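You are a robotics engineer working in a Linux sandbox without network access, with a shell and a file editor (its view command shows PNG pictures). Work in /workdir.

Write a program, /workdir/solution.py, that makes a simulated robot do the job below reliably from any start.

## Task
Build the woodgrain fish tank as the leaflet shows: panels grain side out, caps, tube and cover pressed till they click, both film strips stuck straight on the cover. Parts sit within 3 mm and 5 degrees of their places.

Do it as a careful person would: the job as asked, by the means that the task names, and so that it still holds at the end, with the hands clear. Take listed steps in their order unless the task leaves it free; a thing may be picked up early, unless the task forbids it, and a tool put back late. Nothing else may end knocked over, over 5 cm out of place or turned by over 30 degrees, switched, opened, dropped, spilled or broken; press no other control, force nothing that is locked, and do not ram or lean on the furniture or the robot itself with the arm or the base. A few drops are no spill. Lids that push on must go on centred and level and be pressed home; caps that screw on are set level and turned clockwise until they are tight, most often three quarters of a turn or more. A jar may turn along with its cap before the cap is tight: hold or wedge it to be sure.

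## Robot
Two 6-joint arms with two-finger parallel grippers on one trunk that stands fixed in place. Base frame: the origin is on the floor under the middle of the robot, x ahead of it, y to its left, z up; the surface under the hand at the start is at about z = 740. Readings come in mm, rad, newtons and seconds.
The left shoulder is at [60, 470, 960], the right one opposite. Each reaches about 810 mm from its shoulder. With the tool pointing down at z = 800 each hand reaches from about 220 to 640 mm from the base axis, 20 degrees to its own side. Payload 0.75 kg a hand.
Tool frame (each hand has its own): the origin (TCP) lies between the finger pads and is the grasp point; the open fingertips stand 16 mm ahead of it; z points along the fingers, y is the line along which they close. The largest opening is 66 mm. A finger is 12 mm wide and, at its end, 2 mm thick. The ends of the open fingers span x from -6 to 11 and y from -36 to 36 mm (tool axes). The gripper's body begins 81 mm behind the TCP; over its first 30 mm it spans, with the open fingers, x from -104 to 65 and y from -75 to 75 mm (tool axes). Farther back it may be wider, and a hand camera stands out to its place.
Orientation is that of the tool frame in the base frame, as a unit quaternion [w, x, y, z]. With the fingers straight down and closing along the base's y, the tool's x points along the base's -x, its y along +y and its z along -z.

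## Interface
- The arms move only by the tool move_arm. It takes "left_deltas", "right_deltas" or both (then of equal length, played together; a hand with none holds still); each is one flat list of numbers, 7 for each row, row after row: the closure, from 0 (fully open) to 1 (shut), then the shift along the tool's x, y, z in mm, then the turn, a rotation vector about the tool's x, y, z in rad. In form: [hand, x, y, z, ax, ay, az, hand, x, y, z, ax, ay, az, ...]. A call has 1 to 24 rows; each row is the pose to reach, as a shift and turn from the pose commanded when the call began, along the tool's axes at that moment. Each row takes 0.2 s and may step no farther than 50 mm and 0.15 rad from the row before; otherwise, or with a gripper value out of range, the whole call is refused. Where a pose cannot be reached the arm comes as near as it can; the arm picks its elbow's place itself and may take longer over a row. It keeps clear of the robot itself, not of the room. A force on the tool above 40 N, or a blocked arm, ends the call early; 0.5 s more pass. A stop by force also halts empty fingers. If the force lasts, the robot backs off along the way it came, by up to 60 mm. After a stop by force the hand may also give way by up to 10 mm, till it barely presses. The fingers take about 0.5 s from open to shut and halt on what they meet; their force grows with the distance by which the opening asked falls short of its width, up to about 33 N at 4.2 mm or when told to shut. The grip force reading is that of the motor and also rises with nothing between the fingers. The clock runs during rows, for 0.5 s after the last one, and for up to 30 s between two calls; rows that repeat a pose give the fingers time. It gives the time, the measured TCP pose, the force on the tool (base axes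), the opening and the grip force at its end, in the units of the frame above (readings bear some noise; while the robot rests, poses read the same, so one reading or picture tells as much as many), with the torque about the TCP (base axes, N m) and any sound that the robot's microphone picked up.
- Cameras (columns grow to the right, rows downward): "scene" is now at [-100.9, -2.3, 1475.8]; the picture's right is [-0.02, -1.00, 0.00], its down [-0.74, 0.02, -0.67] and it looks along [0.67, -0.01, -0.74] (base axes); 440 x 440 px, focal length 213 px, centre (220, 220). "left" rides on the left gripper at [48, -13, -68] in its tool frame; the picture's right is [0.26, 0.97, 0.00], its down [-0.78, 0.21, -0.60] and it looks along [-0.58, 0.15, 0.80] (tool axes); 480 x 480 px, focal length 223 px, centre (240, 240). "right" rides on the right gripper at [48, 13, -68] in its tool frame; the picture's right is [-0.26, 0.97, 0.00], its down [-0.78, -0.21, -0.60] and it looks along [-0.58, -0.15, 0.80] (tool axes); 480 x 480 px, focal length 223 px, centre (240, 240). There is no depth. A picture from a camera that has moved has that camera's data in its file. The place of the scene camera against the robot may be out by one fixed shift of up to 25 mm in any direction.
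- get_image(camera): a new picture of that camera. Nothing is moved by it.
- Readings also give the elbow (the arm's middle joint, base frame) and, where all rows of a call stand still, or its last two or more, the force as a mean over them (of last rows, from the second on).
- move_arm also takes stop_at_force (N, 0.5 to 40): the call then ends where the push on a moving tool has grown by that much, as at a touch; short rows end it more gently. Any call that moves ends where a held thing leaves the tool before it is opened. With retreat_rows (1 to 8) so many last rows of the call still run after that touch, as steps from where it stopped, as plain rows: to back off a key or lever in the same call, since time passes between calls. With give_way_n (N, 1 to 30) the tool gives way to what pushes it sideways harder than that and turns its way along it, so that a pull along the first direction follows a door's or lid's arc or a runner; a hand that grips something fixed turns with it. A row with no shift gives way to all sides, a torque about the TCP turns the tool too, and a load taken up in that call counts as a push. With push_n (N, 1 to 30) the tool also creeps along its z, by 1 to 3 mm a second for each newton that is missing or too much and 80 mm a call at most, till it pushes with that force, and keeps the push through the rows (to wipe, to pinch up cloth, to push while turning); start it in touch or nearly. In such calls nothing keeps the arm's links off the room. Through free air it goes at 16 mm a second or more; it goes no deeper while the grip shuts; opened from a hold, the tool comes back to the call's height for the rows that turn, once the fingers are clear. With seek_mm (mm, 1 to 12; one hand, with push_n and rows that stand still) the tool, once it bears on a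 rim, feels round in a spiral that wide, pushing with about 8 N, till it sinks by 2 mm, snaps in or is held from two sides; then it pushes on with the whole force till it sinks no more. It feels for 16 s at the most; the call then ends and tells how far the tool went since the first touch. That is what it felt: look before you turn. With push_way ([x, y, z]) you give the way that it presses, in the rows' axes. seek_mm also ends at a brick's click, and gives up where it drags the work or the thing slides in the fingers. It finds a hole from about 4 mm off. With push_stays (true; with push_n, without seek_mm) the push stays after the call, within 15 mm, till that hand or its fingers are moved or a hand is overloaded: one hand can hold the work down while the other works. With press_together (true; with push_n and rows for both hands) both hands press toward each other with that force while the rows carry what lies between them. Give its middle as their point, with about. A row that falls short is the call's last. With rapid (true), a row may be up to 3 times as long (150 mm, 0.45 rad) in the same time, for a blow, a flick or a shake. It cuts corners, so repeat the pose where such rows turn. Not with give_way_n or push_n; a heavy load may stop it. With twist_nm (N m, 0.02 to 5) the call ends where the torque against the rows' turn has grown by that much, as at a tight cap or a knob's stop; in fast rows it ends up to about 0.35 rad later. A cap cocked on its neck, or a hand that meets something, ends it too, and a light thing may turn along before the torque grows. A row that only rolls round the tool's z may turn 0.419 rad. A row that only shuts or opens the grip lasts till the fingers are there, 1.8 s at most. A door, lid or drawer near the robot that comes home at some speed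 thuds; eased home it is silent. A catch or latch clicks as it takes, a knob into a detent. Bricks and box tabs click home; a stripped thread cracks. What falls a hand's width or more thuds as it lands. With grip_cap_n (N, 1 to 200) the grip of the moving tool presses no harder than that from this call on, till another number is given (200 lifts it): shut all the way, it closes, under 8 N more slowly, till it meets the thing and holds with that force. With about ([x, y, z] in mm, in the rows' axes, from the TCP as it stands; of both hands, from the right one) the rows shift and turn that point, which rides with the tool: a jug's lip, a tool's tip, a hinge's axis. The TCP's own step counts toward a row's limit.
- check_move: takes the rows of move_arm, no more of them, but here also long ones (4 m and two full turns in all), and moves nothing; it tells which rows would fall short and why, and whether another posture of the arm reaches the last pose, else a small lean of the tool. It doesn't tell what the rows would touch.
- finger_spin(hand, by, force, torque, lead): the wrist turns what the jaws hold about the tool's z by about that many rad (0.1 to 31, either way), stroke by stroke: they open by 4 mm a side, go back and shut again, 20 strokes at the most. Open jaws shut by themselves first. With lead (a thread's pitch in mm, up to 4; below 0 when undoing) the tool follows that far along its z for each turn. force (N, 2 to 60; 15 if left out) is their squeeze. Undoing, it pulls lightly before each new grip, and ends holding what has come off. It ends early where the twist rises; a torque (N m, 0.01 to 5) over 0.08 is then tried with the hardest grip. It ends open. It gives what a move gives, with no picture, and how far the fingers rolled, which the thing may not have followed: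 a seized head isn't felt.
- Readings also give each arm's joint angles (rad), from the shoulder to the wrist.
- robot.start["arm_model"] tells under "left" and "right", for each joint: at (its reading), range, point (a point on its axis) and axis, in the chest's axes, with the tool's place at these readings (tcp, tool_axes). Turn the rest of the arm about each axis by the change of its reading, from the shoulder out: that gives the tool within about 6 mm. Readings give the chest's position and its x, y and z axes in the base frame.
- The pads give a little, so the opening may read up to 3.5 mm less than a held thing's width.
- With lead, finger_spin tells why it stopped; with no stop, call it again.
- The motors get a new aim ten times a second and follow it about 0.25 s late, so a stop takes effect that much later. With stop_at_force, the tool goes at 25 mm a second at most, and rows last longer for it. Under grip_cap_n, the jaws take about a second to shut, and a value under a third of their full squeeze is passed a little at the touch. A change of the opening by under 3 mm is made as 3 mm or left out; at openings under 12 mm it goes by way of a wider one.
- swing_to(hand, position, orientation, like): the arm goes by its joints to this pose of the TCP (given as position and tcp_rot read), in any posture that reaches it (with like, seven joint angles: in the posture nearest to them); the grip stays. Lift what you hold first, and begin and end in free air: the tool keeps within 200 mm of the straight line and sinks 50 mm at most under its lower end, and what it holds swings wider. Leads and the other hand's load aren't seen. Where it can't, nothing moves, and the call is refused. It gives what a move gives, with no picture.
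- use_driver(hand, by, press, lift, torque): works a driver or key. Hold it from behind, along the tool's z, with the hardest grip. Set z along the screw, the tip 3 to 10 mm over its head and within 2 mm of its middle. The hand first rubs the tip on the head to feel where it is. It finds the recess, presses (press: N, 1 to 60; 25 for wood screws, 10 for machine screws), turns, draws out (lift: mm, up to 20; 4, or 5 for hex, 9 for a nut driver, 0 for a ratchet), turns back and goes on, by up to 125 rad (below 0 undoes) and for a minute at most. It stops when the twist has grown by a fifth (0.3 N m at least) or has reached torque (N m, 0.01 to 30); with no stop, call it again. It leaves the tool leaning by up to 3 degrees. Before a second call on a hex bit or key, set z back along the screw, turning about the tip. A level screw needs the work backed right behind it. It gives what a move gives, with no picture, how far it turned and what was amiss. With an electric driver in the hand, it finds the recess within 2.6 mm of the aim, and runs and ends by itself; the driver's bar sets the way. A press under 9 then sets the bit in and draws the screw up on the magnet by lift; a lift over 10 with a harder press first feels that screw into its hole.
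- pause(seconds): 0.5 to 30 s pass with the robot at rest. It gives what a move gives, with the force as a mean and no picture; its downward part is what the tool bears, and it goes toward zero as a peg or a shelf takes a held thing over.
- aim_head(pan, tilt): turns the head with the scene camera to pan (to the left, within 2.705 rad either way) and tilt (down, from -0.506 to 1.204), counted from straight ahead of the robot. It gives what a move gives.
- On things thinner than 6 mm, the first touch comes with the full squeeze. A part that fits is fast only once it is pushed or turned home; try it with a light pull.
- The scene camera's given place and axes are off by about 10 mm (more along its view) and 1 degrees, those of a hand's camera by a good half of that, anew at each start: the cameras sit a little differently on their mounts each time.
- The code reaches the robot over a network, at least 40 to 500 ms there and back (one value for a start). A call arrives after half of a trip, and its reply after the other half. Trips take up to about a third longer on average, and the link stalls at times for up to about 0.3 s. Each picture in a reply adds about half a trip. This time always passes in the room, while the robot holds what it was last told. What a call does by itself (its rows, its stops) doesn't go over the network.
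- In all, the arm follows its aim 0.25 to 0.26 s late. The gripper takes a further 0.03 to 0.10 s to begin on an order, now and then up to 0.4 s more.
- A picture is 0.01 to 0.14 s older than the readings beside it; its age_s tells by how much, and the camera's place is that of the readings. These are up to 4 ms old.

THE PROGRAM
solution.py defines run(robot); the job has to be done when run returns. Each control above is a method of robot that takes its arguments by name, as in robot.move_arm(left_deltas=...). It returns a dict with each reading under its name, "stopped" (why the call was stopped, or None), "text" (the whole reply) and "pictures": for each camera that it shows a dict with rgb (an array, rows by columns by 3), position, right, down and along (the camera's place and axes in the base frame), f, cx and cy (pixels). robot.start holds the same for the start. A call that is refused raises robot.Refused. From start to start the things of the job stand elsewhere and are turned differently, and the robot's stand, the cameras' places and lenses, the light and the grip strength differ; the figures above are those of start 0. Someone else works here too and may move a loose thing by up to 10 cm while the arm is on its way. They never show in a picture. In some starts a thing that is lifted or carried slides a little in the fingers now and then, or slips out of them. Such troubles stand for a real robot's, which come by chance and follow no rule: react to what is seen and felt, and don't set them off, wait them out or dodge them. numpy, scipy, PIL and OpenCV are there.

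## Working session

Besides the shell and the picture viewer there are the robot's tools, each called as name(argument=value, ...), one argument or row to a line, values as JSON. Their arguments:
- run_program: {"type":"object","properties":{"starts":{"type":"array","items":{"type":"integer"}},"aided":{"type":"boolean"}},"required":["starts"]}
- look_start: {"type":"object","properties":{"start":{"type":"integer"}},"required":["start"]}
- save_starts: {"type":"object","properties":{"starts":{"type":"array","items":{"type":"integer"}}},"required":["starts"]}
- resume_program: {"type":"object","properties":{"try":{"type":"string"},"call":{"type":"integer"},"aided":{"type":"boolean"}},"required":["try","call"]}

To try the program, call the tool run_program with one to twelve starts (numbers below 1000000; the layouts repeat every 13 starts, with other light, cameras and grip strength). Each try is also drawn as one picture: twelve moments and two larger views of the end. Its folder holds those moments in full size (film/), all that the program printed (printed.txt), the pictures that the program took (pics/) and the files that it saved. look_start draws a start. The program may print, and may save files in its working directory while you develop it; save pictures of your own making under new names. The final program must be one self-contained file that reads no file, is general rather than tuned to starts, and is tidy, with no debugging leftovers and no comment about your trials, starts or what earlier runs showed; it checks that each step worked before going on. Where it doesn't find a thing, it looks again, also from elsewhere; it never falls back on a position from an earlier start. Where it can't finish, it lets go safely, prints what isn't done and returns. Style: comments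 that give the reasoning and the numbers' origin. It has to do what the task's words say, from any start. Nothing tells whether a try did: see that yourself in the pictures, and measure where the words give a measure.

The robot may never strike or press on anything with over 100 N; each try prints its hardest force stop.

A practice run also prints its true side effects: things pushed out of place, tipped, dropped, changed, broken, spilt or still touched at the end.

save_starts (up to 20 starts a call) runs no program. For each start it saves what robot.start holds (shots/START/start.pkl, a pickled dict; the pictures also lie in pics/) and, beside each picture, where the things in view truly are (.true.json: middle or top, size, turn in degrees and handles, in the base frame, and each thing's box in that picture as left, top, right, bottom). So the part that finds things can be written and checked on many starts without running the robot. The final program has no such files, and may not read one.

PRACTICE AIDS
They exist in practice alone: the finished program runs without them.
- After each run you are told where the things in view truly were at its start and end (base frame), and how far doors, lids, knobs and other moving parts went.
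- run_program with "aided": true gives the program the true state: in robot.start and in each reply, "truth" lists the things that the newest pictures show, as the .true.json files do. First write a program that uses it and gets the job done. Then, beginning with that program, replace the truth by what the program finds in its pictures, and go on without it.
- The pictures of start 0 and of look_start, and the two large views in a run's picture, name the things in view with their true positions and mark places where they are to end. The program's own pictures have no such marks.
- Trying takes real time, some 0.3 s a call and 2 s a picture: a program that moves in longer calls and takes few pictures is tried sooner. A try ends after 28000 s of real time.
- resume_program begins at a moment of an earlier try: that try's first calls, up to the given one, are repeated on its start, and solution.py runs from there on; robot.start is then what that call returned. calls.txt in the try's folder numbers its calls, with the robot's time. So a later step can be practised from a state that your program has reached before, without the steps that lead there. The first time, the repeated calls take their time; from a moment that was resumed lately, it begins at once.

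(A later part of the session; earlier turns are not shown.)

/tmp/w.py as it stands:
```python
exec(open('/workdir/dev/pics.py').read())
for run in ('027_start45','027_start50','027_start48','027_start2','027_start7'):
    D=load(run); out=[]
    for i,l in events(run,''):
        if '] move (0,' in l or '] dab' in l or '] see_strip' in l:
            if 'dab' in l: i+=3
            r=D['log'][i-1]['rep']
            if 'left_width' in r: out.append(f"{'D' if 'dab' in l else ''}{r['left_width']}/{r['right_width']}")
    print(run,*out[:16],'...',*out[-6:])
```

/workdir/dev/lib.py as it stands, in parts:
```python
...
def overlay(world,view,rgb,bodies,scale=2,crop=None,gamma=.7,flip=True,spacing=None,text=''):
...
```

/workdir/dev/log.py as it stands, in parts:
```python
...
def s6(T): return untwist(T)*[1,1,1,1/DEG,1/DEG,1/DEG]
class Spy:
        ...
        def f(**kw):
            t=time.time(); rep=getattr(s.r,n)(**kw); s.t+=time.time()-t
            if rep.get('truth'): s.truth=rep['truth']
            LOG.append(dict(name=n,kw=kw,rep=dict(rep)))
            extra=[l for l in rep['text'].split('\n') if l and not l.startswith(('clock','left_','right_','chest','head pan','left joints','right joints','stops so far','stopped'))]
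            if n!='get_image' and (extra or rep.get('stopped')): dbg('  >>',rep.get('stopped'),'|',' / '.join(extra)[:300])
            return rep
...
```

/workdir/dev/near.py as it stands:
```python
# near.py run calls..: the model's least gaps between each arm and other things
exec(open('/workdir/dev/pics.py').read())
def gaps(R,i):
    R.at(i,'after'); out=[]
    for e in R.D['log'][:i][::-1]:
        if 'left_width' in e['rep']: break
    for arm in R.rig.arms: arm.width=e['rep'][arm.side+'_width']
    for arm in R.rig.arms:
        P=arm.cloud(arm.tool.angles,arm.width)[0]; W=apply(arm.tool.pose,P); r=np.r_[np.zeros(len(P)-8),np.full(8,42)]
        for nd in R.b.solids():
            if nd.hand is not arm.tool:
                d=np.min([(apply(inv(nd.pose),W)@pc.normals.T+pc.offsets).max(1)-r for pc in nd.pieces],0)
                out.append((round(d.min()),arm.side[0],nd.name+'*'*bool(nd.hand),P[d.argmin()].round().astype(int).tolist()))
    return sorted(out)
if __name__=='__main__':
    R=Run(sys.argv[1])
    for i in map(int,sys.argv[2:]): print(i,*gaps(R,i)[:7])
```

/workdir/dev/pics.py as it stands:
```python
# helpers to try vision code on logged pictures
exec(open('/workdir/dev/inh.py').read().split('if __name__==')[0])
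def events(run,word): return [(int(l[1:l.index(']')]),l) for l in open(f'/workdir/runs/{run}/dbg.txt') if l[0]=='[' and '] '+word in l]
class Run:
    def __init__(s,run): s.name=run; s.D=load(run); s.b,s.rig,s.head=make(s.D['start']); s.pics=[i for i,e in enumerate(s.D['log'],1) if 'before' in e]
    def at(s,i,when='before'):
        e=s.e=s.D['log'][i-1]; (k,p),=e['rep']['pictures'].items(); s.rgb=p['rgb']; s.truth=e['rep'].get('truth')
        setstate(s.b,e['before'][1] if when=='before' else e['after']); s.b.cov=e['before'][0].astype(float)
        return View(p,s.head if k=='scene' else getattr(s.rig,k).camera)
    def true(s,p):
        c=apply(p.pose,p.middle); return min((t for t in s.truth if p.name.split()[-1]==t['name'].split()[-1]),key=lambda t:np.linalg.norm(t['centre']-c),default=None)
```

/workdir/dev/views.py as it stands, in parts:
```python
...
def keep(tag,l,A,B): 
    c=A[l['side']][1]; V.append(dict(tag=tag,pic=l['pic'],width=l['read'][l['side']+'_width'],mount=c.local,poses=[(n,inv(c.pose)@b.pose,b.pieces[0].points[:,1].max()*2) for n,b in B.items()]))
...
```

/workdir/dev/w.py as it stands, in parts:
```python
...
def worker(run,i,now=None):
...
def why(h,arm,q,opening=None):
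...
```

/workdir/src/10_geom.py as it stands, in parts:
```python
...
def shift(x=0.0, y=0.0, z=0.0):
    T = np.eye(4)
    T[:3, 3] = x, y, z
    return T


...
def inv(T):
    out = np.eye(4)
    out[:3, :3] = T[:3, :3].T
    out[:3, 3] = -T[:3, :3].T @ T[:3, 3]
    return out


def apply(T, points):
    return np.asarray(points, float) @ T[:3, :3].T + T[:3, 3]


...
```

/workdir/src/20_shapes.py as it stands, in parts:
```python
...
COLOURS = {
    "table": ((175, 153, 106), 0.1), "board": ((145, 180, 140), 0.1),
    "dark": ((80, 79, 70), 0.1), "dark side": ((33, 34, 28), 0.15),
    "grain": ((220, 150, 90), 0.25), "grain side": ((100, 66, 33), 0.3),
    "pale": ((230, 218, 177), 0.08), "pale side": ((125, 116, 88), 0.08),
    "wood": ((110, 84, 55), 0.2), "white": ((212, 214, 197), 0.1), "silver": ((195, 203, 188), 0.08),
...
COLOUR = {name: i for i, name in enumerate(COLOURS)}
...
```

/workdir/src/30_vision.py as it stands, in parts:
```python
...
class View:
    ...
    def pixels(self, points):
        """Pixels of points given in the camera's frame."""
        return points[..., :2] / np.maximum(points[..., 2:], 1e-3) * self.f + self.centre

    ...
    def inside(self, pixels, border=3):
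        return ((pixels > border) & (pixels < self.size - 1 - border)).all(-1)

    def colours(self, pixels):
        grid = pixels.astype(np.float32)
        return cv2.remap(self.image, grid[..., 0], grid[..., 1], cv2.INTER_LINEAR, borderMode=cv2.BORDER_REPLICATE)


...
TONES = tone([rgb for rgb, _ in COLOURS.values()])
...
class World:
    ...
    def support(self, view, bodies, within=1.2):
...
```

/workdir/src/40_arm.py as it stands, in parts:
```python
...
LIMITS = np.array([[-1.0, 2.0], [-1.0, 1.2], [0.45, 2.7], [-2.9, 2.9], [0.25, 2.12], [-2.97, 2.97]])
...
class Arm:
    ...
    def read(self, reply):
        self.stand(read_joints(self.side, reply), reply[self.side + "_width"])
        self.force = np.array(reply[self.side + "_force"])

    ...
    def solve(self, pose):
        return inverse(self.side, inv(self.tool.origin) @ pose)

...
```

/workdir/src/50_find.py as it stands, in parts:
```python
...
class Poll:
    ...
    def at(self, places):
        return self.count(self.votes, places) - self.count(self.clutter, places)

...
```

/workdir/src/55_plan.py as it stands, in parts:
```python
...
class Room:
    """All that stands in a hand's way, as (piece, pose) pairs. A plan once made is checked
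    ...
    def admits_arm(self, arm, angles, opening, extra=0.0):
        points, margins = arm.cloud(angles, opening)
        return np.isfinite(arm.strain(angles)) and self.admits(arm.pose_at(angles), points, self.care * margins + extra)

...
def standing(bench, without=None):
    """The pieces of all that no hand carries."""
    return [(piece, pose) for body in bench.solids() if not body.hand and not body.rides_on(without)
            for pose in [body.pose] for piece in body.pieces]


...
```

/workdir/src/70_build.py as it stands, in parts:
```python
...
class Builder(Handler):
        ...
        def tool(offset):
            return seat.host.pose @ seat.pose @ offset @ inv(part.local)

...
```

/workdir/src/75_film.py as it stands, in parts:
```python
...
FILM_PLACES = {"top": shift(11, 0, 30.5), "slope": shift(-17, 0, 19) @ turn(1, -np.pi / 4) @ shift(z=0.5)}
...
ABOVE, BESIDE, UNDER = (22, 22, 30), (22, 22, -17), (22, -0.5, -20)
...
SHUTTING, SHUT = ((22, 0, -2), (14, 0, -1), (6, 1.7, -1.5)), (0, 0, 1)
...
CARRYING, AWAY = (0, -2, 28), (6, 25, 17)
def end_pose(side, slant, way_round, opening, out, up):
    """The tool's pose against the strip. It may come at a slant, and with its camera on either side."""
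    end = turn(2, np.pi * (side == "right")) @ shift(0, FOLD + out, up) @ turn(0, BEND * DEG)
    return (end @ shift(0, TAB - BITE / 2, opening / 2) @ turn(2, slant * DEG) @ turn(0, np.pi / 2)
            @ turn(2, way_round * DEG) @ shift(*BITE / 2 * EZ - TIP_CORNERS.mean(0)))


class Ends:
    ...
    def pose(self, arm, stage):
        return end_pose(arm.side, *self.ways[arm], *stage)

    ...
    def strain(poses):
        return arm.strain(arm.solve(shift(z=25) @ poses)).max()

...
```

resume_program(
  try="044_start174",
  call=493,
  aided=true,
)

```text
start 174: the program ran to its end; ended at 1458 s after 73 calls; force stops 0; side effects: none; picture: runs/045_start174/film.png
truly, at the start (base frame, mm): fish tank plinth middle [483.0, 122.0, 777.0], turned -84.0 degrees; long woodgrain panel middle [394.0, 380.0, 777.0], turned -90.0 degrees; long woodgrain panel middle [432.0, 380.0, 777.0], turned -90.0 degrees; short woodgrain panel middle [318.0, 380.0, 777.0], turned -90.0 degrees; short woodgrain panel middle [356.0, 380.0, 777.0], turned -90.0 degrees; small clear tank middle [537.0, 370.0, 809.0], turned -90.0 degrees; small tank hood middle [599.0, -252.0, 764.0], turned 179.0 degrees; small woodgrain film strip middle [310.0, 100.0, 772.0], turned -90.0 degrees; small woodgrain film strip middle [365.0, 100.0, 772.0], turned -90.0 degrees; corner cap middle [323.0, -89.0, 758.0], turned 101.0 degrees; corner cap middle [588.0, -48.0, 758.0], turned 33.0 degrees; corner cap middle [605.0, -101.0, 758.0], turned -17.0 degrees; corner cap middle [633.0, -131.0, 748.0], turned -104.0 degrees; lamp tube middle [335.0, -200.0, 768.0], turned -90.0 degrees; light cover middle [417.0, -200.0, 764.0], turned -90.0 degrees; wooden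 tube rest middle [335.0, -200.0, 761.0], turned -90.0 degrees
truly, at the end (base frame, mm): fish tank plinth middle [478.0, 92.0, 777.0], turned -91.0 degrees; long woodgrain panel middle [412.0, 93.0, 777.0], turned -91.0 degrees; small clear tank middle [477.0, 93.0, 817.0], turned -91.0 degrees; small tank hood middle [477.0, 93.0, 887.0], turned -91.0 degrees; small woodgrain film strip middle [519.0, 93.0, 912.0], turned -91.0 degrees; small woodgrain film strip middle [365.0, 100.0, 772.0], turned -90.0 degrees; corner cap middle [544.0, -16.0, 807.0], turned -2.0 degrees; corner cap middle [409.0, -14.0, 807.0], turned -5.0 degrees; light cover middle [507.0, 92.0, 896.0], turned -91.0 degrees; wooden panel stand middle [374.0, 381.0, 758.0], turned -90.0 degrees; wooden tube rest middle [333.0, -200.0, 761.0], turned -90.0 degrees; folded teal t-shirt middle [479.0, -669.0, 769.0], turned -89.0 degrees; folded teal t-shirt middle [496.0, -664.0, 749.0], turned -91.0 degrees
Gave up: no hand can take it there. Not done: laying the film strip on the slope, pressing the film strip on the slope.
calls 567 pics 10 real 238 in calls 169
```

```bash
cd /workdir; tail -32 runs/045_start174/dbg.txt | sed 's/np.float64(\([-0-9]*\.[0-9]\)[0-9]*)/\1/' | cut -c1-170; grep -n "best_station\|shift_plinth\|slide" runs/044_start174/dbg.txt
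```

```text
[537] checkpoint
[537] ===== 16 press_film  clock 1384.2
[539] dab film strip left
[553] dab film strip left
[565]   look l 0.74/325 cover 0.01/68
[566]   look r 1.00/213
[566] see_strip 0.8602150537634409 [-0.2  0.3  0.  -0.  -0.1 -0.9] 2s
[566] checkpoint
[566] ===== 17 lay_film  clock None
[567] TROUBLE no room for a hand at the film strip's end
[567] best_station [33.9 -7.9 -1.2] -> None 10s
[567] TROUBLE no hand can take it there
[567] TROUBLE no room for a hand at the film strip's end
[567] best_station [33.9 -7.9 -1.2] -> None 10s
[567] TROUBLE no hand can take it there
[567] TROUBLE no room for a hand at the film strip's end
[567] best_station [33.9 -7.9 -1.2] -> None 11s
[567] TROUBLE no hand can take it there
[567] TROUBLE no room for a hand at the film strip's end
[567] best_station [33.9 -7.9 -1.2] -> None 11s
[567] TROUBLE no hand can take it there
[567] TROUBLE no room for a hand at the film strip's end
[567] best_station [33.9 -7.9 -1.2] -> None 10s
[567] TROUBLE no hand can take it there
[567] TROUBLE no room for a hand at the film strip's end
[567] best_station [33.9 -7.9 -1.2] -> None 10s
[567] TROUBLE no hand can take it there
[567] TROUBLE no hand can take it there
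[567] checkpoint
[567] ===== 18 retire  clock 1457.7
[567] checkpoint
[567] ===== 19 retire  clock 1457.7
24:[29] best_station [38.2 21.9  6. ] -> [ 32. -12.   0.] 92s
25:[29] slide plinth
29:[42] shift_plinth [34.  -7.1  0.8] 35s
278:[343] best_station [33.8 -8.2 -1. ] -> None 776s
340:[417] best_station [33.7 -8.1 -0.9] -> [33.7 -8.1 -0.9] 
341:[417] shift_plinth [33.7 -8.1 -0.9] 
```

```bash
cd /workdir; cat > /tmp/t174.py <<'E'
exec(open('/workdir/dev/w.py').read())
h=worker('045_start174',567); b=h.bench; strip=next(s for s in b.strips if not s.seated); place=FILM_PLACES['slope']
print(strip.pose[:3,3], b.plinth.pose[:3,3], b.board.pose[:3,3])
over=b.cover.pose@FILM_PLACES['top']
route=[strip.pose, shift(z=over[2, 3] - strip.pose[2, 3]) @ strip.pose, over]
stages = [(strip.pose, stage) for stage in (ABOVE, BESIDE, UNDER, SHUTTING[0])]+[(frame, CARRYING) for frame in route]+[(b.cover.pose @ place, stage) for stage in (CARRYING, (AWAY[0], 0, 0), AWAY)]
room=Room(standing(b,strip),0.25)
for arm in h.rig.arms:
    print(arm.side, np.array2string(arm.tool.local[:6],precision=3))
    for way in itertools.product(range(-30,31,10),(0,180)):
        Q=np.array([arm.solve(f@end_pose(arm.side,*way,*s)) for f,s in stages]); rd=Q-arm.tool.local[:6]; rm=np.minimum(rd-LIMITS[:,0],LIMITS[:,1]-rd)
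        i,j=np.unravel_index(rm.argmin(),rm.shape)
        bad=[(k,why(h,arm,q,s[0])[0][:2]) for k,(q,(f,s)) in enumerate(zip(Q,stages)) if np.isfinite(arm.strain(q)) and not room.admits_arm(arm,q,s[0])]
        print(' ',way,f'stage {i} joint {j} at {rd[i,j]:.2f} room {rm.min():.2f}',bad[:3])
print(h.R.D['start']['arm_model']['left'] if 'arm_model' in h.R.D['start'] else '')
E
python /tmp/t174.py 2>&1 | cut -c1-700
```

```text
[352.5 105.5 757.7] [470.9  98.4 749.2] [436.9 105.8 749.1]
left [-0.017  0.007  0.006  0.005  0.059 -0.04 ]
  (-30, 0) stage 6 joint 5 at 3.18 room -0.21 [(1, (-6.0, 'hood')), (2, (-7.9, 'hood')), (3, (-6.9, 'cap'))]
  (-30, 180) stage 6 joint 1 at 0.93 room 0.27 [(0, (-16.0, 'cover')), (1, (-7.9, 'hood')), (2, (-9.0, 'plinth'))]
  (-20, 0) stage 6 joint 5 at 3.08 room -0.11 []
  (-20, 180) stage 6 joint 1 at 0.76 room 0.44 [(2, (-7.3, 'tank')), (3, (-8.3, 'hood')), (4, (-11.7, 'cover'))]
  (-10, 0) stage 6 joint 5 at 3.00 room -0.03 []
  (-10, 180) stage 7 joint 4 at 0.67 room 0.42 []
  (0, 0) stage 5 joint 5 at 2.96 room 0.01 []
  (0, 180) stage 3 joint 4 at 0.63 room 0.38 []
  (10, 0) stage 5 joint 5 at 2.91 room 0.06 []
  (10, 180) stage 4 joint 4 at 0.53 room 0.28 []
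  (20, 0) stage 5 joint 4 at 0.32 room 0.07 [(1, (-5.2, 'platform')), (2, (-6.5, 'platform')), (3, (-5.5, 'platform'))]
  (20, 180) stage 5 joint 4 at 0.34 room 0.09 []
  (30, 0) stage 5 joint 4 at 0.10 room -0.15 [(0, (-18.5, 'platform')), (1, (-22.7, 'platform'))]
  (30, 180) stage 5 joint 4 at 0.11 room -0.14 []
right [ 0.001 -0.003  0.011  0.045 -0.013 -0.037]
  (-30, 0) stage 9 joint 3 at -3.12 room -0.22 []
  (-30, 180) stage 9 joint 3 at -3.10 room -0.20 []
  (-20, 0) stage 7 joint 3 at 3.02 room -0.12 []
  (-20, 180) stage 7 joint 3 at 3.05 room -0.15 []
  (-10, 0) stage 7 joint 3 at 2.67 room 0.23 [(0, (-4.7, 'board')), (1, (-26.4, 'table')), (2, (-26.4, 'table'))]
  (-10, 180) stage 6 joint 5 at -2.99 room -0.02 [(0, (-6.3, 'board')), (1, (-26.4, 'table')), (2, (-26.1, 'table'))]
  (0, 0) stage 7 joint 4 at 0.39 room 0.14 [(1, (-26.4, 'table')), (2, (-25.7, 'table')), (3, (-19.6, 'table'))]
  (0, 180) stage 6 joint 5 at -2.93 room 0.04 [(1, (-26.5, 'table')), (2, (-26.4, 'table')), (3, (-20.5, 'table'))]
  (10, 0) stage 6 joint 2 at 0.46 room 0.01 [(1, (-25.4, 'table')), (2, (-26.5, 'table')), (3, (-17.1, 'table'))]
  (10, 180) stage 6 joint 5 at -2.82 room 0.15 [(1, (-25.3, 'table')), (2, (-26.1, 'table')), (3, (-17.3, 'table'))]
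  (20, 0) stage 6 joint 2 at 0.18 room -0.27 [(1, (-26.5, 'table')), (2, (-26.4, 'table')), (3, (-19.2, 'table'))]
  (20, 180) stage 6 joint 2 at 0.18 room -0.27 [(1, (-26.3, 'table')), (2, (-26.4, 'table')), (3, (-18.6, 'table'))]
  (30, 0) stage 6 joint 2 at 0.18 room -0.27 [(0, (-4.7, 'board')), (1, (-26.4, 'table')), (2, (-26.3, 'table'))]
  (30, 180) stage 6 joint 2 at 0.18 room -0.27 [(1, (-26.0, 'table')), (2, (-26.5, 'table')), (3, (-21.8, 'table'))]
{'at': [0.86656, 0.06981, 0.0, 1.45002, 0.00279, 1.63258, 0.86638], 'range': [[-3.05433, 3.05433], [-1.81514, 1.22173], [0.0, 0.0], [0.03491, 3.10669], [-3.05433, 3.05433], [-1.8326, 2.19911], [-3.05433, 3.05433]], 'point': [[60.0, 470.0, -48.0], [60.0, 470.0, 0.0], [60.0, 470.0, 0.0], [112.0, 408.8, 295.1], [241.3, 256.5, 305.3], [306.0, 180.4, 310.4], [305.0, 181.1, 205.6]], 'axis': [[0.0, 0.0, -1.0], [0.7621, 0.6474, 0.0], [0.0, 0.0, 0.0], [0.7621, 0.6474, 0.0], [-0.6466, 0.7612, -0.0509], [0.7622, 0.6473, -0.0028], [0.0092, -0.0065, 0.9999]], 'slides': [False, False, False, False, False, False, False], 'tcp': [304.2, 181.7, 110.6], 'tool_axes': [[-1.0, -0.0004, 0.0084], [-0.0004, 1.0, 0.
```

```bash
cd /workdir; grep -n "film strip\|search\|TROUBLE\|=====\|find \|inspect" runs/044_start174/dbg.txt | head -60 | cut -c1-170; cat > /tmp/t.py <<'E'
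exec(open('/workdir/dev/w.py').read())
R=Run('044_start174'); last=None
for i in R.pics:
    R.at(i,'after'); s=R.b.strips[1]; v=s6(inv(R.b.board.pose)@s.pose).round(1)
    if last is None or np.abs(v-last).max()>1: print(i,s.found,s.parent.name,v); last=v
E
python /tmp/t.py
```

```text
1:[0] ===== 0 get_bearings  clock 0
2:[3] find leaflet True [334.  30.  -9.   0.   0.  -5.] 
3:[3] find plinth True [38. 22. -0. -0.  1.  6.] 
4:[7] search
7:[13]   look l 0.96/694 film strip 0.07/15
15:[29] find hood True [ 154. -352.    0.   -0.   -0.  -91.] 15s
16:[29] find cover True [ -28. -300.    0.   -0.   -0.    0.] 14s
17:[29] find tank True [ 92. 271.  -1.   0.   0.   0.] 6s
18:[29] find cap True [-122. -189.   -0.    0.    0.   -9.] 17s
19:[29] find cap True [ 144. -148.   -0.    0.    0.    4.] 17s
20:[29] find cap True [ 161. -201.   -0.    0.    0.   -2.] 43s
21:[29] find cap True [ 179. -229.   -1.   12.   89.  -12.] 38s
23:[29] ===== 1 prepare  clock 68.7
31:[42] ===== 2 advance long panel clock None
57:[73] ===== 3 advance long panel clock None
66:[88]   look r 0.77/481 finger* 0.57/14 long panel* 0.99/111 film strip 0.19/68
68:[91]   look r 0.79/499 plinth 0.70/135 long panel* 1.00/114 film strip 0.32/68
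69:[93]   look r 0.84/513 long panel* 0.98/125 film strip 0.56/66
72:[96]   look r 0.83/462 long panel* 0.99/108 film strip(LOST) 0.22/55
78:[100] ===== 4 advance short panel clock None
79:[100] search
80:[103]   look s 0.88/334 tank 0.61/57 film strip 0.50/10
85:[114] find film strip True [-81.   1.  24.  -0.   1.   0.] 
107:[139] ===== 5 advance short panel clock None
128:[167] ===== 6 advance cap clock None
154:[195] ===== 7 advance cap clock None
185:[228] ===== 8 advance cap clock None
197:[242]   look r 0.87/313 film strip 0.58/24 cap* 0.60/25
198:[247]   look r 0.91/329 film strip 0.65/20 film strip 0.64/22
202:[250]   look l 0.82/606 film strip(LOST) 0.02/62 tube 0.64/47
205:[257] search
206:[259]   look s 0.85/312 tank 0.61/57 film strip 0.50/10 cap* 0.00/0
209:[265] find film strip True [-94.   1.   5.  12. -14. -11.] 8s
212:[268]   look l 0.85/376 long panel 0.35/37 film strip 0.36/14 cap* 0.70/20
213:[270]   look r 0.93/650 finger* 0.43/14 film strip 0.63/19 cap* 0.82/11
215:[273]   look r 0.93/630 finger* 0.31/16 film strip 0.63/19 cap* 0.78/9
216:[275]   look r 0.94/622 finger* 0.56/18 film strip 0.65/20 cap* 0.90/10
225:[284]   look r 0.95/647 film strip 0.68/19 cap 0.67/9
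228:[284] ===== 9 advance cap clock None
249:[321]   look r 0.87/650 film strip 0.60/10 cap* 0.82/28
277:[343] ===== 10 prepare  clock None
280:[343] ===== 11 advance tank clock None
301:[371] ===== 12 advance hood clock None
310:[388]   look l 0.94/424 hood* 1.00/104 film strip 0.44/16
312:[391]   look l 0.89/383 hood* 0.96/90 long panel 0.58/12 film strip 0.47/15 cap 0.61/18
313:[393]   look l 0.89/399 hood* 0.98/109 long panel 0.60/10 film strip 0.33/15
323:[401]   look l 0.91/380 hood* 0.97/90 long panel 0.64/11 film strip 0.56/16
329:[407]   look l 0.91/409 film strip 0.60/15 cap 0.61/18
332:[407] ===== 13 advance tube clock None
372:[456] ===== 14 advance cover clock None
407:[494] ===== 15 lay_film  clock None
409:[500]   look l 0.81/502 short panel 0.62/40 film strip 0.69/35 cap 0.62/21 cap 0.60/10
414:[505]   look l 0.85/486 long panel 0.59/17 film strip 0.50/30 film strip 0.39/18
415:[506]   look r 0.94/449 film strip 0.67/9
435:[528]   look l 0.74/285 plinth 0.47/40 film strip 0.55/58
436:[529]   look r 0.85/300 film strip 0.62/60
443:[535]   look r 0.84/274 cover 0.44/9 long panel 0.62/8 film strip 0.69/55
446:[536] ===== 16 press_film  clock 1392.8
447:[538] dab film strip left
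448:[552] dab film strip right
3 True block [-80.1   0.1  24.5  -0.    0.    0.1]
143 True board [-79.8   0.5  23.8   0.   -1.2  -0.4]
268 True board [-93.8   0.9   5.1  12.  -13.7 -10.7]
270 True board [-92.    0.7   5.6  12.3 -13.3  -9.8]
273 True board [-90.9   1.4   5.3  12.2 -12.8  -8.9]
284 True board [-89.3   1.2   5.3  12.3 -11.8  -7.5]
321 True board [-88.4   2.1   5.6  11.3  -9.7  -6.8]
356 True board [-86.9   2.4   5.6  11.2  -9.2  -5.7]
371 True board [-86.4   2.    5.8  11.4  -8.   -5.1]
401 True board [-85.    1.4   6.5  11.3  -6.6  -3.8]
501 True board [-84.6   1.2   7.6  10.7  -5.9  -3.4]
529 True board [-84.5   1.    8.7  10.   -5.4  -3.3]
```

```bash
cd /workdir; sed -n 1,12p dev/ov.py | cut -c1-220; python dev/ov.py 044_start174 4 400 88:film:70- 96:film:70- 250:film:90- 250:film:90 260- 261- 262- 263- && echo ok
```

```text
# ov.py run cols size call[:name[:half]][-] ...   pictures with the fitted edges ('-' at the end: without)
exec(open('/workdir/dev/replay.py').read())
def setstate(b,snap):
    N=[n for n in b.nodes if len(snap)==len(b.nodes) or n is not b.platform]
    for n,(par,loc,q,found) in zip(N,snap):
        n.parent=None if par is None else N[par]; n.local=loc; n.found=found
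        if q is not None: n.joints=q; n.weights=n.basis(q)
if __name__=="__main__":
  os.system("rm -f /workdir/v/a.png")
  D=load(sys.argv[1]); b,rig,head=make(D['start']); ims=[]; size=int(sys.argv[3])
  for a in sys.argv[4:]:
    plain=a.endswith('-'); i,*z=a.rstrip('-').split(':'); e=D['log'][int(i)-1]; (k,p),=e['rep']['pictures'].items()Traceback (most recent call last):
  File "/workdir/dev/ov.py", line 12, in <module>
    plain=a.endswith('-'); i,*z=a.rstrip('-').split(':'); e=D['log'][int(i)-1]; (k,p),=e['rep']['pictures'].items()
                                                                                ^^^^^^
ValueError: not enough values to unpack (expected 1, got 0)
```

```bash
cd /workdir; sed -n 12,22p dev/ov.py | cut -c1-260; python3 -c "
exec(open('/workdir/dev/w.py').read())
R=Run('044_start174'); print([p for p in R.pics if 245<p<270])"; python dev/ov.py 044_start174 3 480 88- 96- 250- 259- 261- 265- && echo ok
```

```text
    plain=a.endswith('-'); i,*z=a.rstrip('-').split(':'); e=D['log'][int(i)-1]; (k,p),=e['rep']['pictures'].items()
    v=View(p,head if k=='scene' else getattr(rig,k).camera); setstate(b,e['after'] if 'after' in e else next(l['after'] for l in D['log'][int(i)::-1] if 'after' in l))
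    B=[f for a_ in rig.arms for f in a_.fingers]+b.bodies(); crop=None; w=v.size
    if z:
        w=2*int(z[-1])
        if len(z)==3: u=[int(z[0]),int(z[1])]
        else:
            X=getattr(rig,z[0]).tool.pose[:3,3] if z[0] in SIDE else [apply(q.pose,q.middle) for q in b.parts if (q.hand if z[0]=='held' else z[0] in q.name)][0]
            u=v.pixels(apply(inv(v.camera.pose),X)); u=u if k=='scene' else v.size-1-u
        crop=(*u,w)
    ims.append(overlay(b,v,p['rgb'],[] if plain else B,size/w,crop,flip=k!='scene',text=f'{i} {k[0]}')[:size,:size])
[247, 250, 257, 259, 262, 264, 268]Traceback (most recent call last):
  File "/workdir/dev/ov.py", line 12, in <module>
    plain=a.endswith('-'); i,*z=a.rstrip('-').split(':'); e=D['log'][int(i)-1]; (k,p),=e['rep']['pictures'].items()
                                                                                ^^^^^^
ValueError: not enough values to unpack (expected 1, got 0)
```

```bash
cd /workdir; python dev/ov.py 044_start174 3 480 88- 96- 250- 259- 262- 264- && echo ok
```

```text
ok
```

View /workdir/v/a.png

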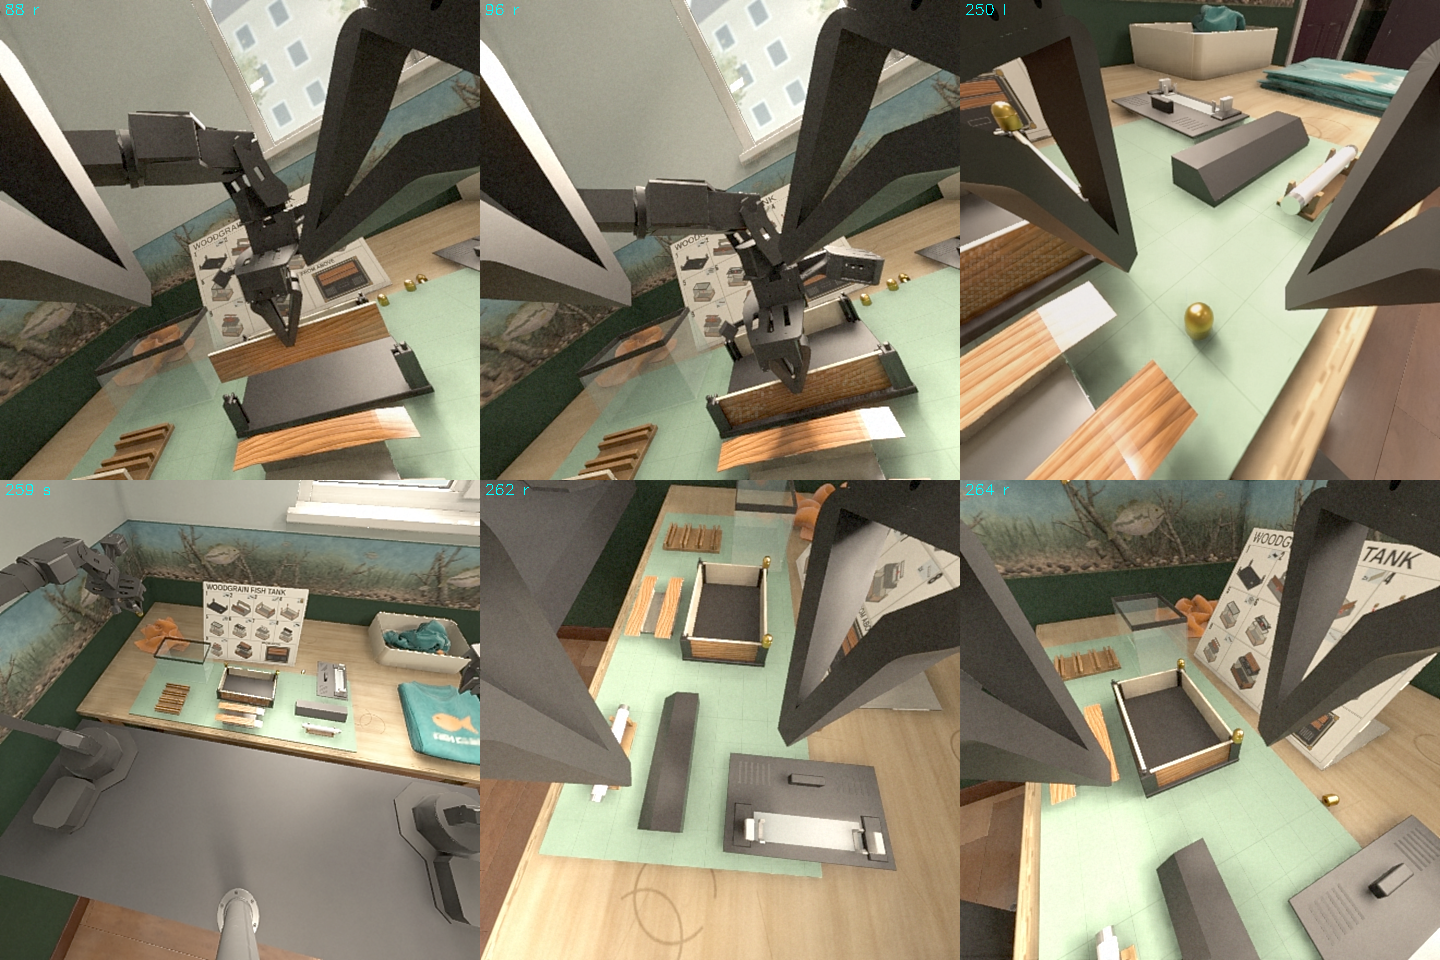

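```bash
cd /workdir; cat dev/refind.py | cut -c1-240; python dev/refind.py 044_start174 257 265 film
```

```text
# refind.py run first last name [v]: repeats a search on the logged pictures first..last
exec(open('/workdir/dev/w.py').read())
def gather_sights(R,a,z):
    b=R.b; kept=[]
    for i in [p for p in R.pics if a<=p<=z]:
        v=R.at(i,'after')
        if i==max(p for p in R.pics if p<=z): R.at(i); b.fit(v,b.bodies())
        for arm in R.rig.arms:
            w=next((e['rep'][arm.side+'_width'] for e in R.D['log'][:i][::-1] if 'left_width' in e['rep']),66)
            for limb,fr in zip(arm.limbs,arm.limb_frames(arm.tool.joints,w)): limb.local=fr
        s=Sight(b,v); s.rgb=R.rgb; kept.append((s,s.view.camera.local))
    for s,l in kept: s.view.camera.put(b.board,l,[1,1,1,.1,.1,.1])
    for s,l in kept: s.predict(b)
    return [s for s,_ in kept]
def setup(run,a,z,name):
    R=Run(run); b=R.b
    if a>1:
        old=gather_sights(R,1,events(run,'find hood')[0][0])
        for p in b.parts:
            if not p.found: find(p,old)
        b.complete_sights=old
    sights=gather_sights(R,a,z)
    return R,sights,next(p for p in b.parts if name in p.name and not p.found)
if __name__=='__main__':
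    run,a,z,name=sys.argv[1],int(sys.argv[2]),int(sys.argv[3]),sys.argv[4]
    R,sights,part=setup(run,a,z,name); b=R.b
    _tp=try_poses;_t=tally;Q=[]
    def tally(s): r=_t(s); Q.append(r); return r
    def try_poses(P,poses):
        Q.clear(); t=time.time(); r=_tp(P,poses); part=P.part; pts=apply(poses[0],P.points)
        print(len(poses),r and (round(float(r[0]),1),round(float(r[1]),2)),apply(poses[0],part.middle).round(),f'votes {np.mean(P.count(P.votes,pts)):.2f} - {np.mean(P.count(P.clutter,pts)):.2f}',' '.join(f'{a[0]:.2f},{c[0]:.2f}/{c[1]:.0f}'
    if len(sys.argv)>5:
        P=Poll(part,sights); row=[]
        for s,v in P.votes.items():
            im=cv2.resize(s.rgb[...,::-1],v.shape[::-1]).astype(float); im[v>0]=im[v>0]*.3+[180,0,180]; im[v==0]=im[v==0]*.6+[100,50,0]; row.append(cv2.resize(im.clip(0,255).astype(np.uint8),(240,240)))
        cv2.imwrite(f'/tmp/row_{run[-3:]}.png',np.hstack(row[:5]))
    t=time.time(); find(part,sights); tr=[t for t in R.truth or [] if name.split()[-1] in t['name']]
    B=np.array([t['centre'] for e in R.D['log'] for t in e['rep'].get('truth') or [] if 'stand' in t['name']][0])-[-68,280,9]
    print(run[-3:],part.found,apply(part.local,part.middle).round(),'x',part.local[:3,0],'y',part.local[:3,1],'true',[((t['centre']-B).astype(int).tolist(),t['tilt']) for t in tr if t['tilt']>6 or len(tr)==1],f'{time.time()-t:.0f}s')
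1 None [-80.   0.  21.] votes -0.34 - 0.00 0.04,0.18/89 0s
5 (1.0, 0.93) [-154.   66.   15.] votes -0.38 - 0.01 0.64,0.93/27 0.38,0.52/29 0.34,0.39/31 1s
174 True [-132.   13.   15.] x [ 1. -0. -0.] y [ 0.   1.  -0.1] true [] 1s
```

```bash
cd /workdir; sed -n 1,40p src/25_parts.py; sed -n 124,270p src/30_vision.py
```

```text
# A thing's frame: the origin under its middle, x away from the robot and y to the
# left when it stands as in the leaflet. Outer sizes are the kit's and the task's;
# the details were measured in close pictures.

def finger_shape(sign):
    """A finger, from its gripping face: the blade as it looks, its end at its full 2 mm, and the root."""
    blade = [(x, y, 13.5) for x in (-0.4, 9.9) for y in (0.1, 0.4)]
    blade += [(-22, 5.9, -48.1), (-22, 25, -48.1), (19.5, 6.2, -36.1), (19.5, 23.3, -36.1)]
    root = [(x, y, z) for x, z in ((19, -34), (26, -42), (28, -50), (25, -58), (-23, -45), (-25, -90), (18, -90))
            for y in (4.5, 24.5 if z > -40 else 29)]
    return [Piece(np.array(blade) * [1, sign, 1], "dark side"),
            box((-0.4, 9.9), (0, 2 * sign), (0, 13.5), "unknown", glass=True),
            Piece(np.array(root) * [1, sign, 1], "unknown", edges=False)]


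def palm_shape(side):
    """The fingers' rail, the motor, the block on the back, the camera and the wrist."""
    blocks = (((-30, 29), span(75), (-118, -81)), ((-27, 30), span(20), (-165, -118)),
              ((-104, -27), span(42), (-152, -100)), ((38, 65), span(12, -14 * SIDE[side]), (-88, -63)))
    return [box(*block, "unknown", edges=False) for block in blocks] + [
        lathe([(44, -235), (44, -150)], "unknown", sides=8, edges=False)]


def forearm_shape():
    """From the wrist back to the elbow."""
    return [lathe([(42, -FOREARM), (42, 0)], "unknown", sides=8, edges=False)]


BOARD = np.array([170.0, 430.0])  # half sizes of the green board
TABLE = -9.0  # the table's top, from the board's


def board_shape():
    return [box(span(BOARD[0]), span(BOARD[1]), (TABLE, 0), ("board", "table"), creases=True)]


def table_shape():
    """The table, as far as it matters round the board."""
    return [box((-190, 430), (-600, 520), (-50, TABLE), "table", edges=False)]

class View:
    """A picture and the camera's node."""

    def __init__(self, picture, camera):
        self.camera, self.f = camera, picture["f"]
        self.centre = np.array([picture["cx"], picture["cy"]]) - 0.5
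        self.image = cv2.GaussianBlur(picture["rgb"].astype(np.float32), (0, 0), 0.6)
        self.size = len(self.image)
        self.hands = None  # for a view that is kept: the hands' pieces, where they were in it

    def pixels(self, points):
        """Pixels of points given in the camera's frame."""
        return points[..., :2] / np.maximum(points[..., 2:], 1e-3) * self.f + self.centre

    def rays(self, pixels):
        flat = (pixels - self.centre) / self.f
        return np.concatenate([flat, np.ones_like(flat[..., :1])], -1)

    def inside(self, pixels, border=3):
        return ((pixels > border) & (pixels < self.size - 1 - border)).all(-1)

    def colours(self, pixels):
        grid = pixels.astype(np.float32)
        return cv2.remap(self.image, grid[..., 0], grid[..., 1], cv2.INTER_LINEAR, borderMode=cv2.BORDER_REPLICATE)


# Log RGB to brightness and two hues. The hues weigh more, as shadows leave them alone.
OPPONENT = np.array([[1 / 3, 1 / 3, 1 / 3], [2.5, -2.5, 0], [0.75, 0.75, -1.5]])


def tone(rgb):
    return np.log(np.asarray(rgb, np.float32) + 12) @ OPPONENT.T


TONES = tone([rgb for rgb, _ in COLOURS.values()])
SPREADS = np.array([spread for _, spread in COLOURS.values()])


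def cast(view, placed, pixels):
    """Depth and colour of the first piece on the ray of each pixel."""
    rays, up = view.rays(pixels), view.camera.pose[2, :3]
    depth, colour = np.full(len(rays), np.inf), np.full(len(rays), COLOUR["unknown"])
    for piece, T in placed:
        corners = apply(T, piece.points)
        if piece.glass or corners[:, 2].max() < 5:
            continue
        near = np.arange(len(rays))
        if corners[:, 2].min() > 5:
            spots = view.pixels(corners)
            (left, top), (right, bottom) = spots.min(0), spots.max(0)
            u, v = pixels.T
            near = np.flatnonzero((u >= left) & (u <= right) & (v >= top) & (v <= bottom))
        if not len(near):
            continue
        normals = piece.normals @ T[:3, :3].T
        slope = rays[near] @ normals.T + 1e-12
        reach = (normals @ T[:3, 3] - piece.offsets) / slope
        entries = np.where(slope < 0, reach, -np.inf)
        enter, leave = entries.max(1), np.where(slope > 0, reach, np.inf).min(1)
        hit = (enter < leave) & (enter > 0) & (enter < depth[near])
        depth[near[hit]] = enter[hit]
        colour[near[hit]] = np.where(normals @ up > 0.5, *piece.colours.T)[entries[hit].argmax(1)]
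    return depth, colour


class Marks:
    """Points on the edges that a view should show, with the change of tone across each."""

    def __init__(self, view, bodies, others, spacing):
        to_camera = inv(view.camera.pose)
        frames = {body: to_camera @ body.pose for body in [*bodies, *others]}
        ends, owner = [np.zeros((0, 2, 3))], [np.zeros(0, int)]
        for i, body in enumerate(bodies):
            eye = inv(frames[body])[:3, 3]
            for piece in body.pieces:
                front = (piece.normals @ eye + piece.offsets > 0)[piece.faces]
                shown = front.any(1) if piece.creases else front[:, 0] != front[:, 1]
                ends.append(apply(frames[body], piece.ends[shown]))
                owner.append(np.full(shown.sum(), i))
        ends, owner = np.concatenate(ends), np.concatenate(owner)

        # Walk along the edges in fine steps and keep a point every `spacing` pixels.
        way = ends[:, 1] - ends[:, 0]
        counts = np.ceil(np.linalg.norm(way, axis=1) / 0.6).astype(int)
        edge = np.repeat(np.arange(len(ends)), counts)
        step = way[edge] / counts[edge, None]
        points = ends[edge, 0] + step * (np.arange(len(edge)) - (np.cumsum(counts) - counts)[edge] + 0.5)[:, None]
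        pixels = view.pixels(points)
        along = view.pixels(points + step) - pixels
        length = np.linalg.norm(along, axis=1) * (view.inside(pixels) & (points[:, 2] > 15))
        keep = np.flatnonzero(np.diff(np.cumsum(length) // spacing, prepend=0))
        points, pixels, along, owner = points[keep], pixels[keep], unit(along[keep]), owner[edge[keep]]
        across = along[:, ::-1] * [1, -1]

        # An edge counts where nothing hides it and no second one, nearly as strong, runs right beside it.
        probes = pixels + np.array([-1.6, -0.15, 0, 0.15, 1.6])[:, None, None] * across
        placed = [(piece, T) for body, T in frames.items() for piece in body.pieces] + (view.hands or [])
        depth, colour = (a.reshape(5, -1) for a in cast(view, placed, probes.reshape(-1, 2)))
        steps = np.diff(TONES[colour[[0, 1, 3, 4]]], axis=0)
        before, here, after = np.linalg.norm(steps, axis=2)
        keep = ((depth[2] > points[:, 2] - 0.7) & (here > 0.35) & (np.maximum(before, after) < 0.55 * here)
                & (colour < COLOUR["print"]).all(0))
        # Chrome mirrors what is round it: its edges are plain on the board, but not at the fingers or the hood.
        lying = np.array([not (body.hand or body.seated) for body in bodies], bool)
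        keep &= (colour != COLOUR["chrome"]).all(0) | lying[owner]
        self.view, self.bodies = view, bodies
        self.points, self.pixels, self.along, self.across, self.owner, self.change, distinct = (
            a[keep] for a in (points, pixels, along, across, owner, steps.sum(0), MATERIAL[colour[0]] != MATERIAL[colour[4]]))
        # Between two faces of one material, an edge may vanish with the light and a shadow pass for it.
        self.trust = np.where(distinct, 1, 0.25)
        self.sure = distinct & (np.linalg.norm(self.change * [0.4, 1, 1], axis=1) > 0.32)

    def slopes(self):
        """Pixels across the edge for a change of each state."""
        camera = self.view.camera
        pose, (x, y, z) = camera.pose, self.points.T
        a, b = self.across.T
        push = np.stack([a, b, -(a * x + b * y) / z], 1) * (self.view.f / z)[:, None] @ pose[:3, :3].T
        wrench = np.hstack([push, np.cross(apply(pose, self.points), push)])
        base = camera.gain()
        H = np.zeros((len(wrench), base.shape[1]))
        for i, body in enumerate(self.bodies):
            H[self.owner == i] = wrench[self.owner == i] @ (body.gain() - base)
        return H

    def matches(self, reach):
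        """For each pixel within `reach` across each edge: the exact place of a step
        of tone that peaks there, and how well (0 to 1) it suits the expected one."""
        steps = np.arange(-reach - 2, reach + 3)
        line = self.pixels[:, None] + steps[:, None] * self.across[:, None]
        rgb = sum(self.view.colours(line + k * self.along[:, None]) for k in (-1.3, 0, 1.3)) / 3
        # Where the grain is blown out against something dark, its orange is lost and the step in brightness has to do.
        glare = np.clip((rgb[:, np.abs(steps) < 4].max((1, 2)) - 235) / 15, 0, 1) * (self.change[:, :2].prod(1) > 0.3)
        change = self.change * (1 - np.outer(glare, [0, 1, 1]))
        way, size = unit(change), np.linalg.norm(change, axis=1)[:, None]
        level = (rgb * (way @ OPPONENT / (rgb.mean(1) + 12))[:, None]).sum(2)
        slope = level[:, 2:] - level[:, :-2]
        before, here, after = slope[:, :-2], slope[:, 1:-1], slope[:, 2:]
        place = steps[2:-2] + 0.5 * (after - before) / np.maximum(2 * here - before - after, 1e-6)
        tones = tone(rgb)
        jump = tones[:, 4:] - tones[:, :-4]
        rise = (jump * way[:, None]).sum(2)
        likeness = rise / (np.linalg.norm(jump, axis=2) + 1e-6)
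        quality = np.clip((rise - 0.1) / (0.35 * size + 1e-6), 0, 1) * np.clip((likeness - 0.3) / 0.4, 0, 1)
        peak = (here > before) & (here >= after) & (here > 0.03) & self.view.inside(line[:, 2:-2], 1)
        return np.where(peak, place, 0), quality * peak
```

```bash
cd /workdir; cat > /tmp/t.py <<'E'
exec(open('/workdir/dev/w.py').read())
R=Run('044_start174'); b=R.b; ims=[]
print(COLOURS['grain'],TONES[COLOUR['grain']].round(2))
R.at(247,'after'); s=b.strips[1]; keep=(s.parent,s.local.copy()); print(s6(keep[1]))
for i in (88,96,250,259,262,264):
    v=R.at(i,'after'); s.parent,s.local=keep; s.found=True
    P=apply(inv(v.camera.pose)@s.pose,np.c_[np.zeros(9),np.linspace(-80,80,9),np.zeros(9)]); px=v.pixels(P)
    print(i,b.support(v,[s])[s],b.support(v,[s],3)[s],[c.astype(int).tolist() for c in v.colours(px[None])[0][v.inside(px)]][::2])
    u=px[v.inside(px)].mean(0); u=u if i==259 else 479-u; w=260 if i<255 else 120
    ims.append(overlay(b,v,R.rgb,b.strips,480/w,(*u,w),flip=i!=259,text=str(i))[:480,:480])
cv2.imwrite('v/a.png',np.vstack([np.hstack(ims[:3]),np.hstack(ims[3:])]))
E
rm -f v/a.png; python /tmp/t.py; grep -n "def overlay" -A12 dev/lib.py | tail -4 | cut -c1-200
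```

```text
((220, 150, 90), 0.25) [5.  0.9 1. ]
[-80.2   0.1  24.2   0.   -1.2   0.1]
88 (np.float64(0.296875), np.float64(64.0)) (np.float64(0.7037037037037037), np.float64(27.0)) [[251, 241, 211], [216, 133, 73], [191, 111, 55], [187, 104, 45], [203, 119, 55]]
96 (np.float64(0.21153846153846154), np.float64(52.0)) (np.float64(0.38095238095238093), np.float64(21.0)) [[254, 253, 253], [246, 173, 107], [127, 74, 40], [197, 113, 50], [240, 146, 70]]
250 (np.float64(0.0), np.float64(64.0)) (np.float64(0.36), np.float64(25.0)) [[232, 226, 223], [230, 163, 102]]
259 (np.float64(0.3333333333333333), np.float64(12.0)) (np.float64(0.25), np.float64(4.0)) [[254, 254, 251], [253, 227, 175], [241, 194, 134], [243, 187, 121], [248, 190, 119]]
262 (np.float64(1.0), np.float64(12.0)) (np.float64(1.0), np.float64(4.0)) [[238, 164, 92], [250, 176, 101], [243, 162, 87], [239, 157, 81], [236, 163, 96]]
264 (np.float64(0.9230769230769231), np.float64(13.0)) (np.float64(1.0), np.float64(5.0)) [[92, 83, 70], [101, 88, 75], [247, 166, 88], [244, 171, 92], [245, 176, 99]]
19-    if len(px):
20-        pl,q=m.matches(2); ok=((abs(pl)<1.2)&(q>.3)).any(1)
21-        for p,o in zip((px-[x0,y0]+.5)*scale-.5,ok):
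22-            cv2.circle(im,(int(round(p[0])),int(round(p[1]))),1 if scale>1.2 else 0,(0,255,255) if o else (0,0,255),-1)
```

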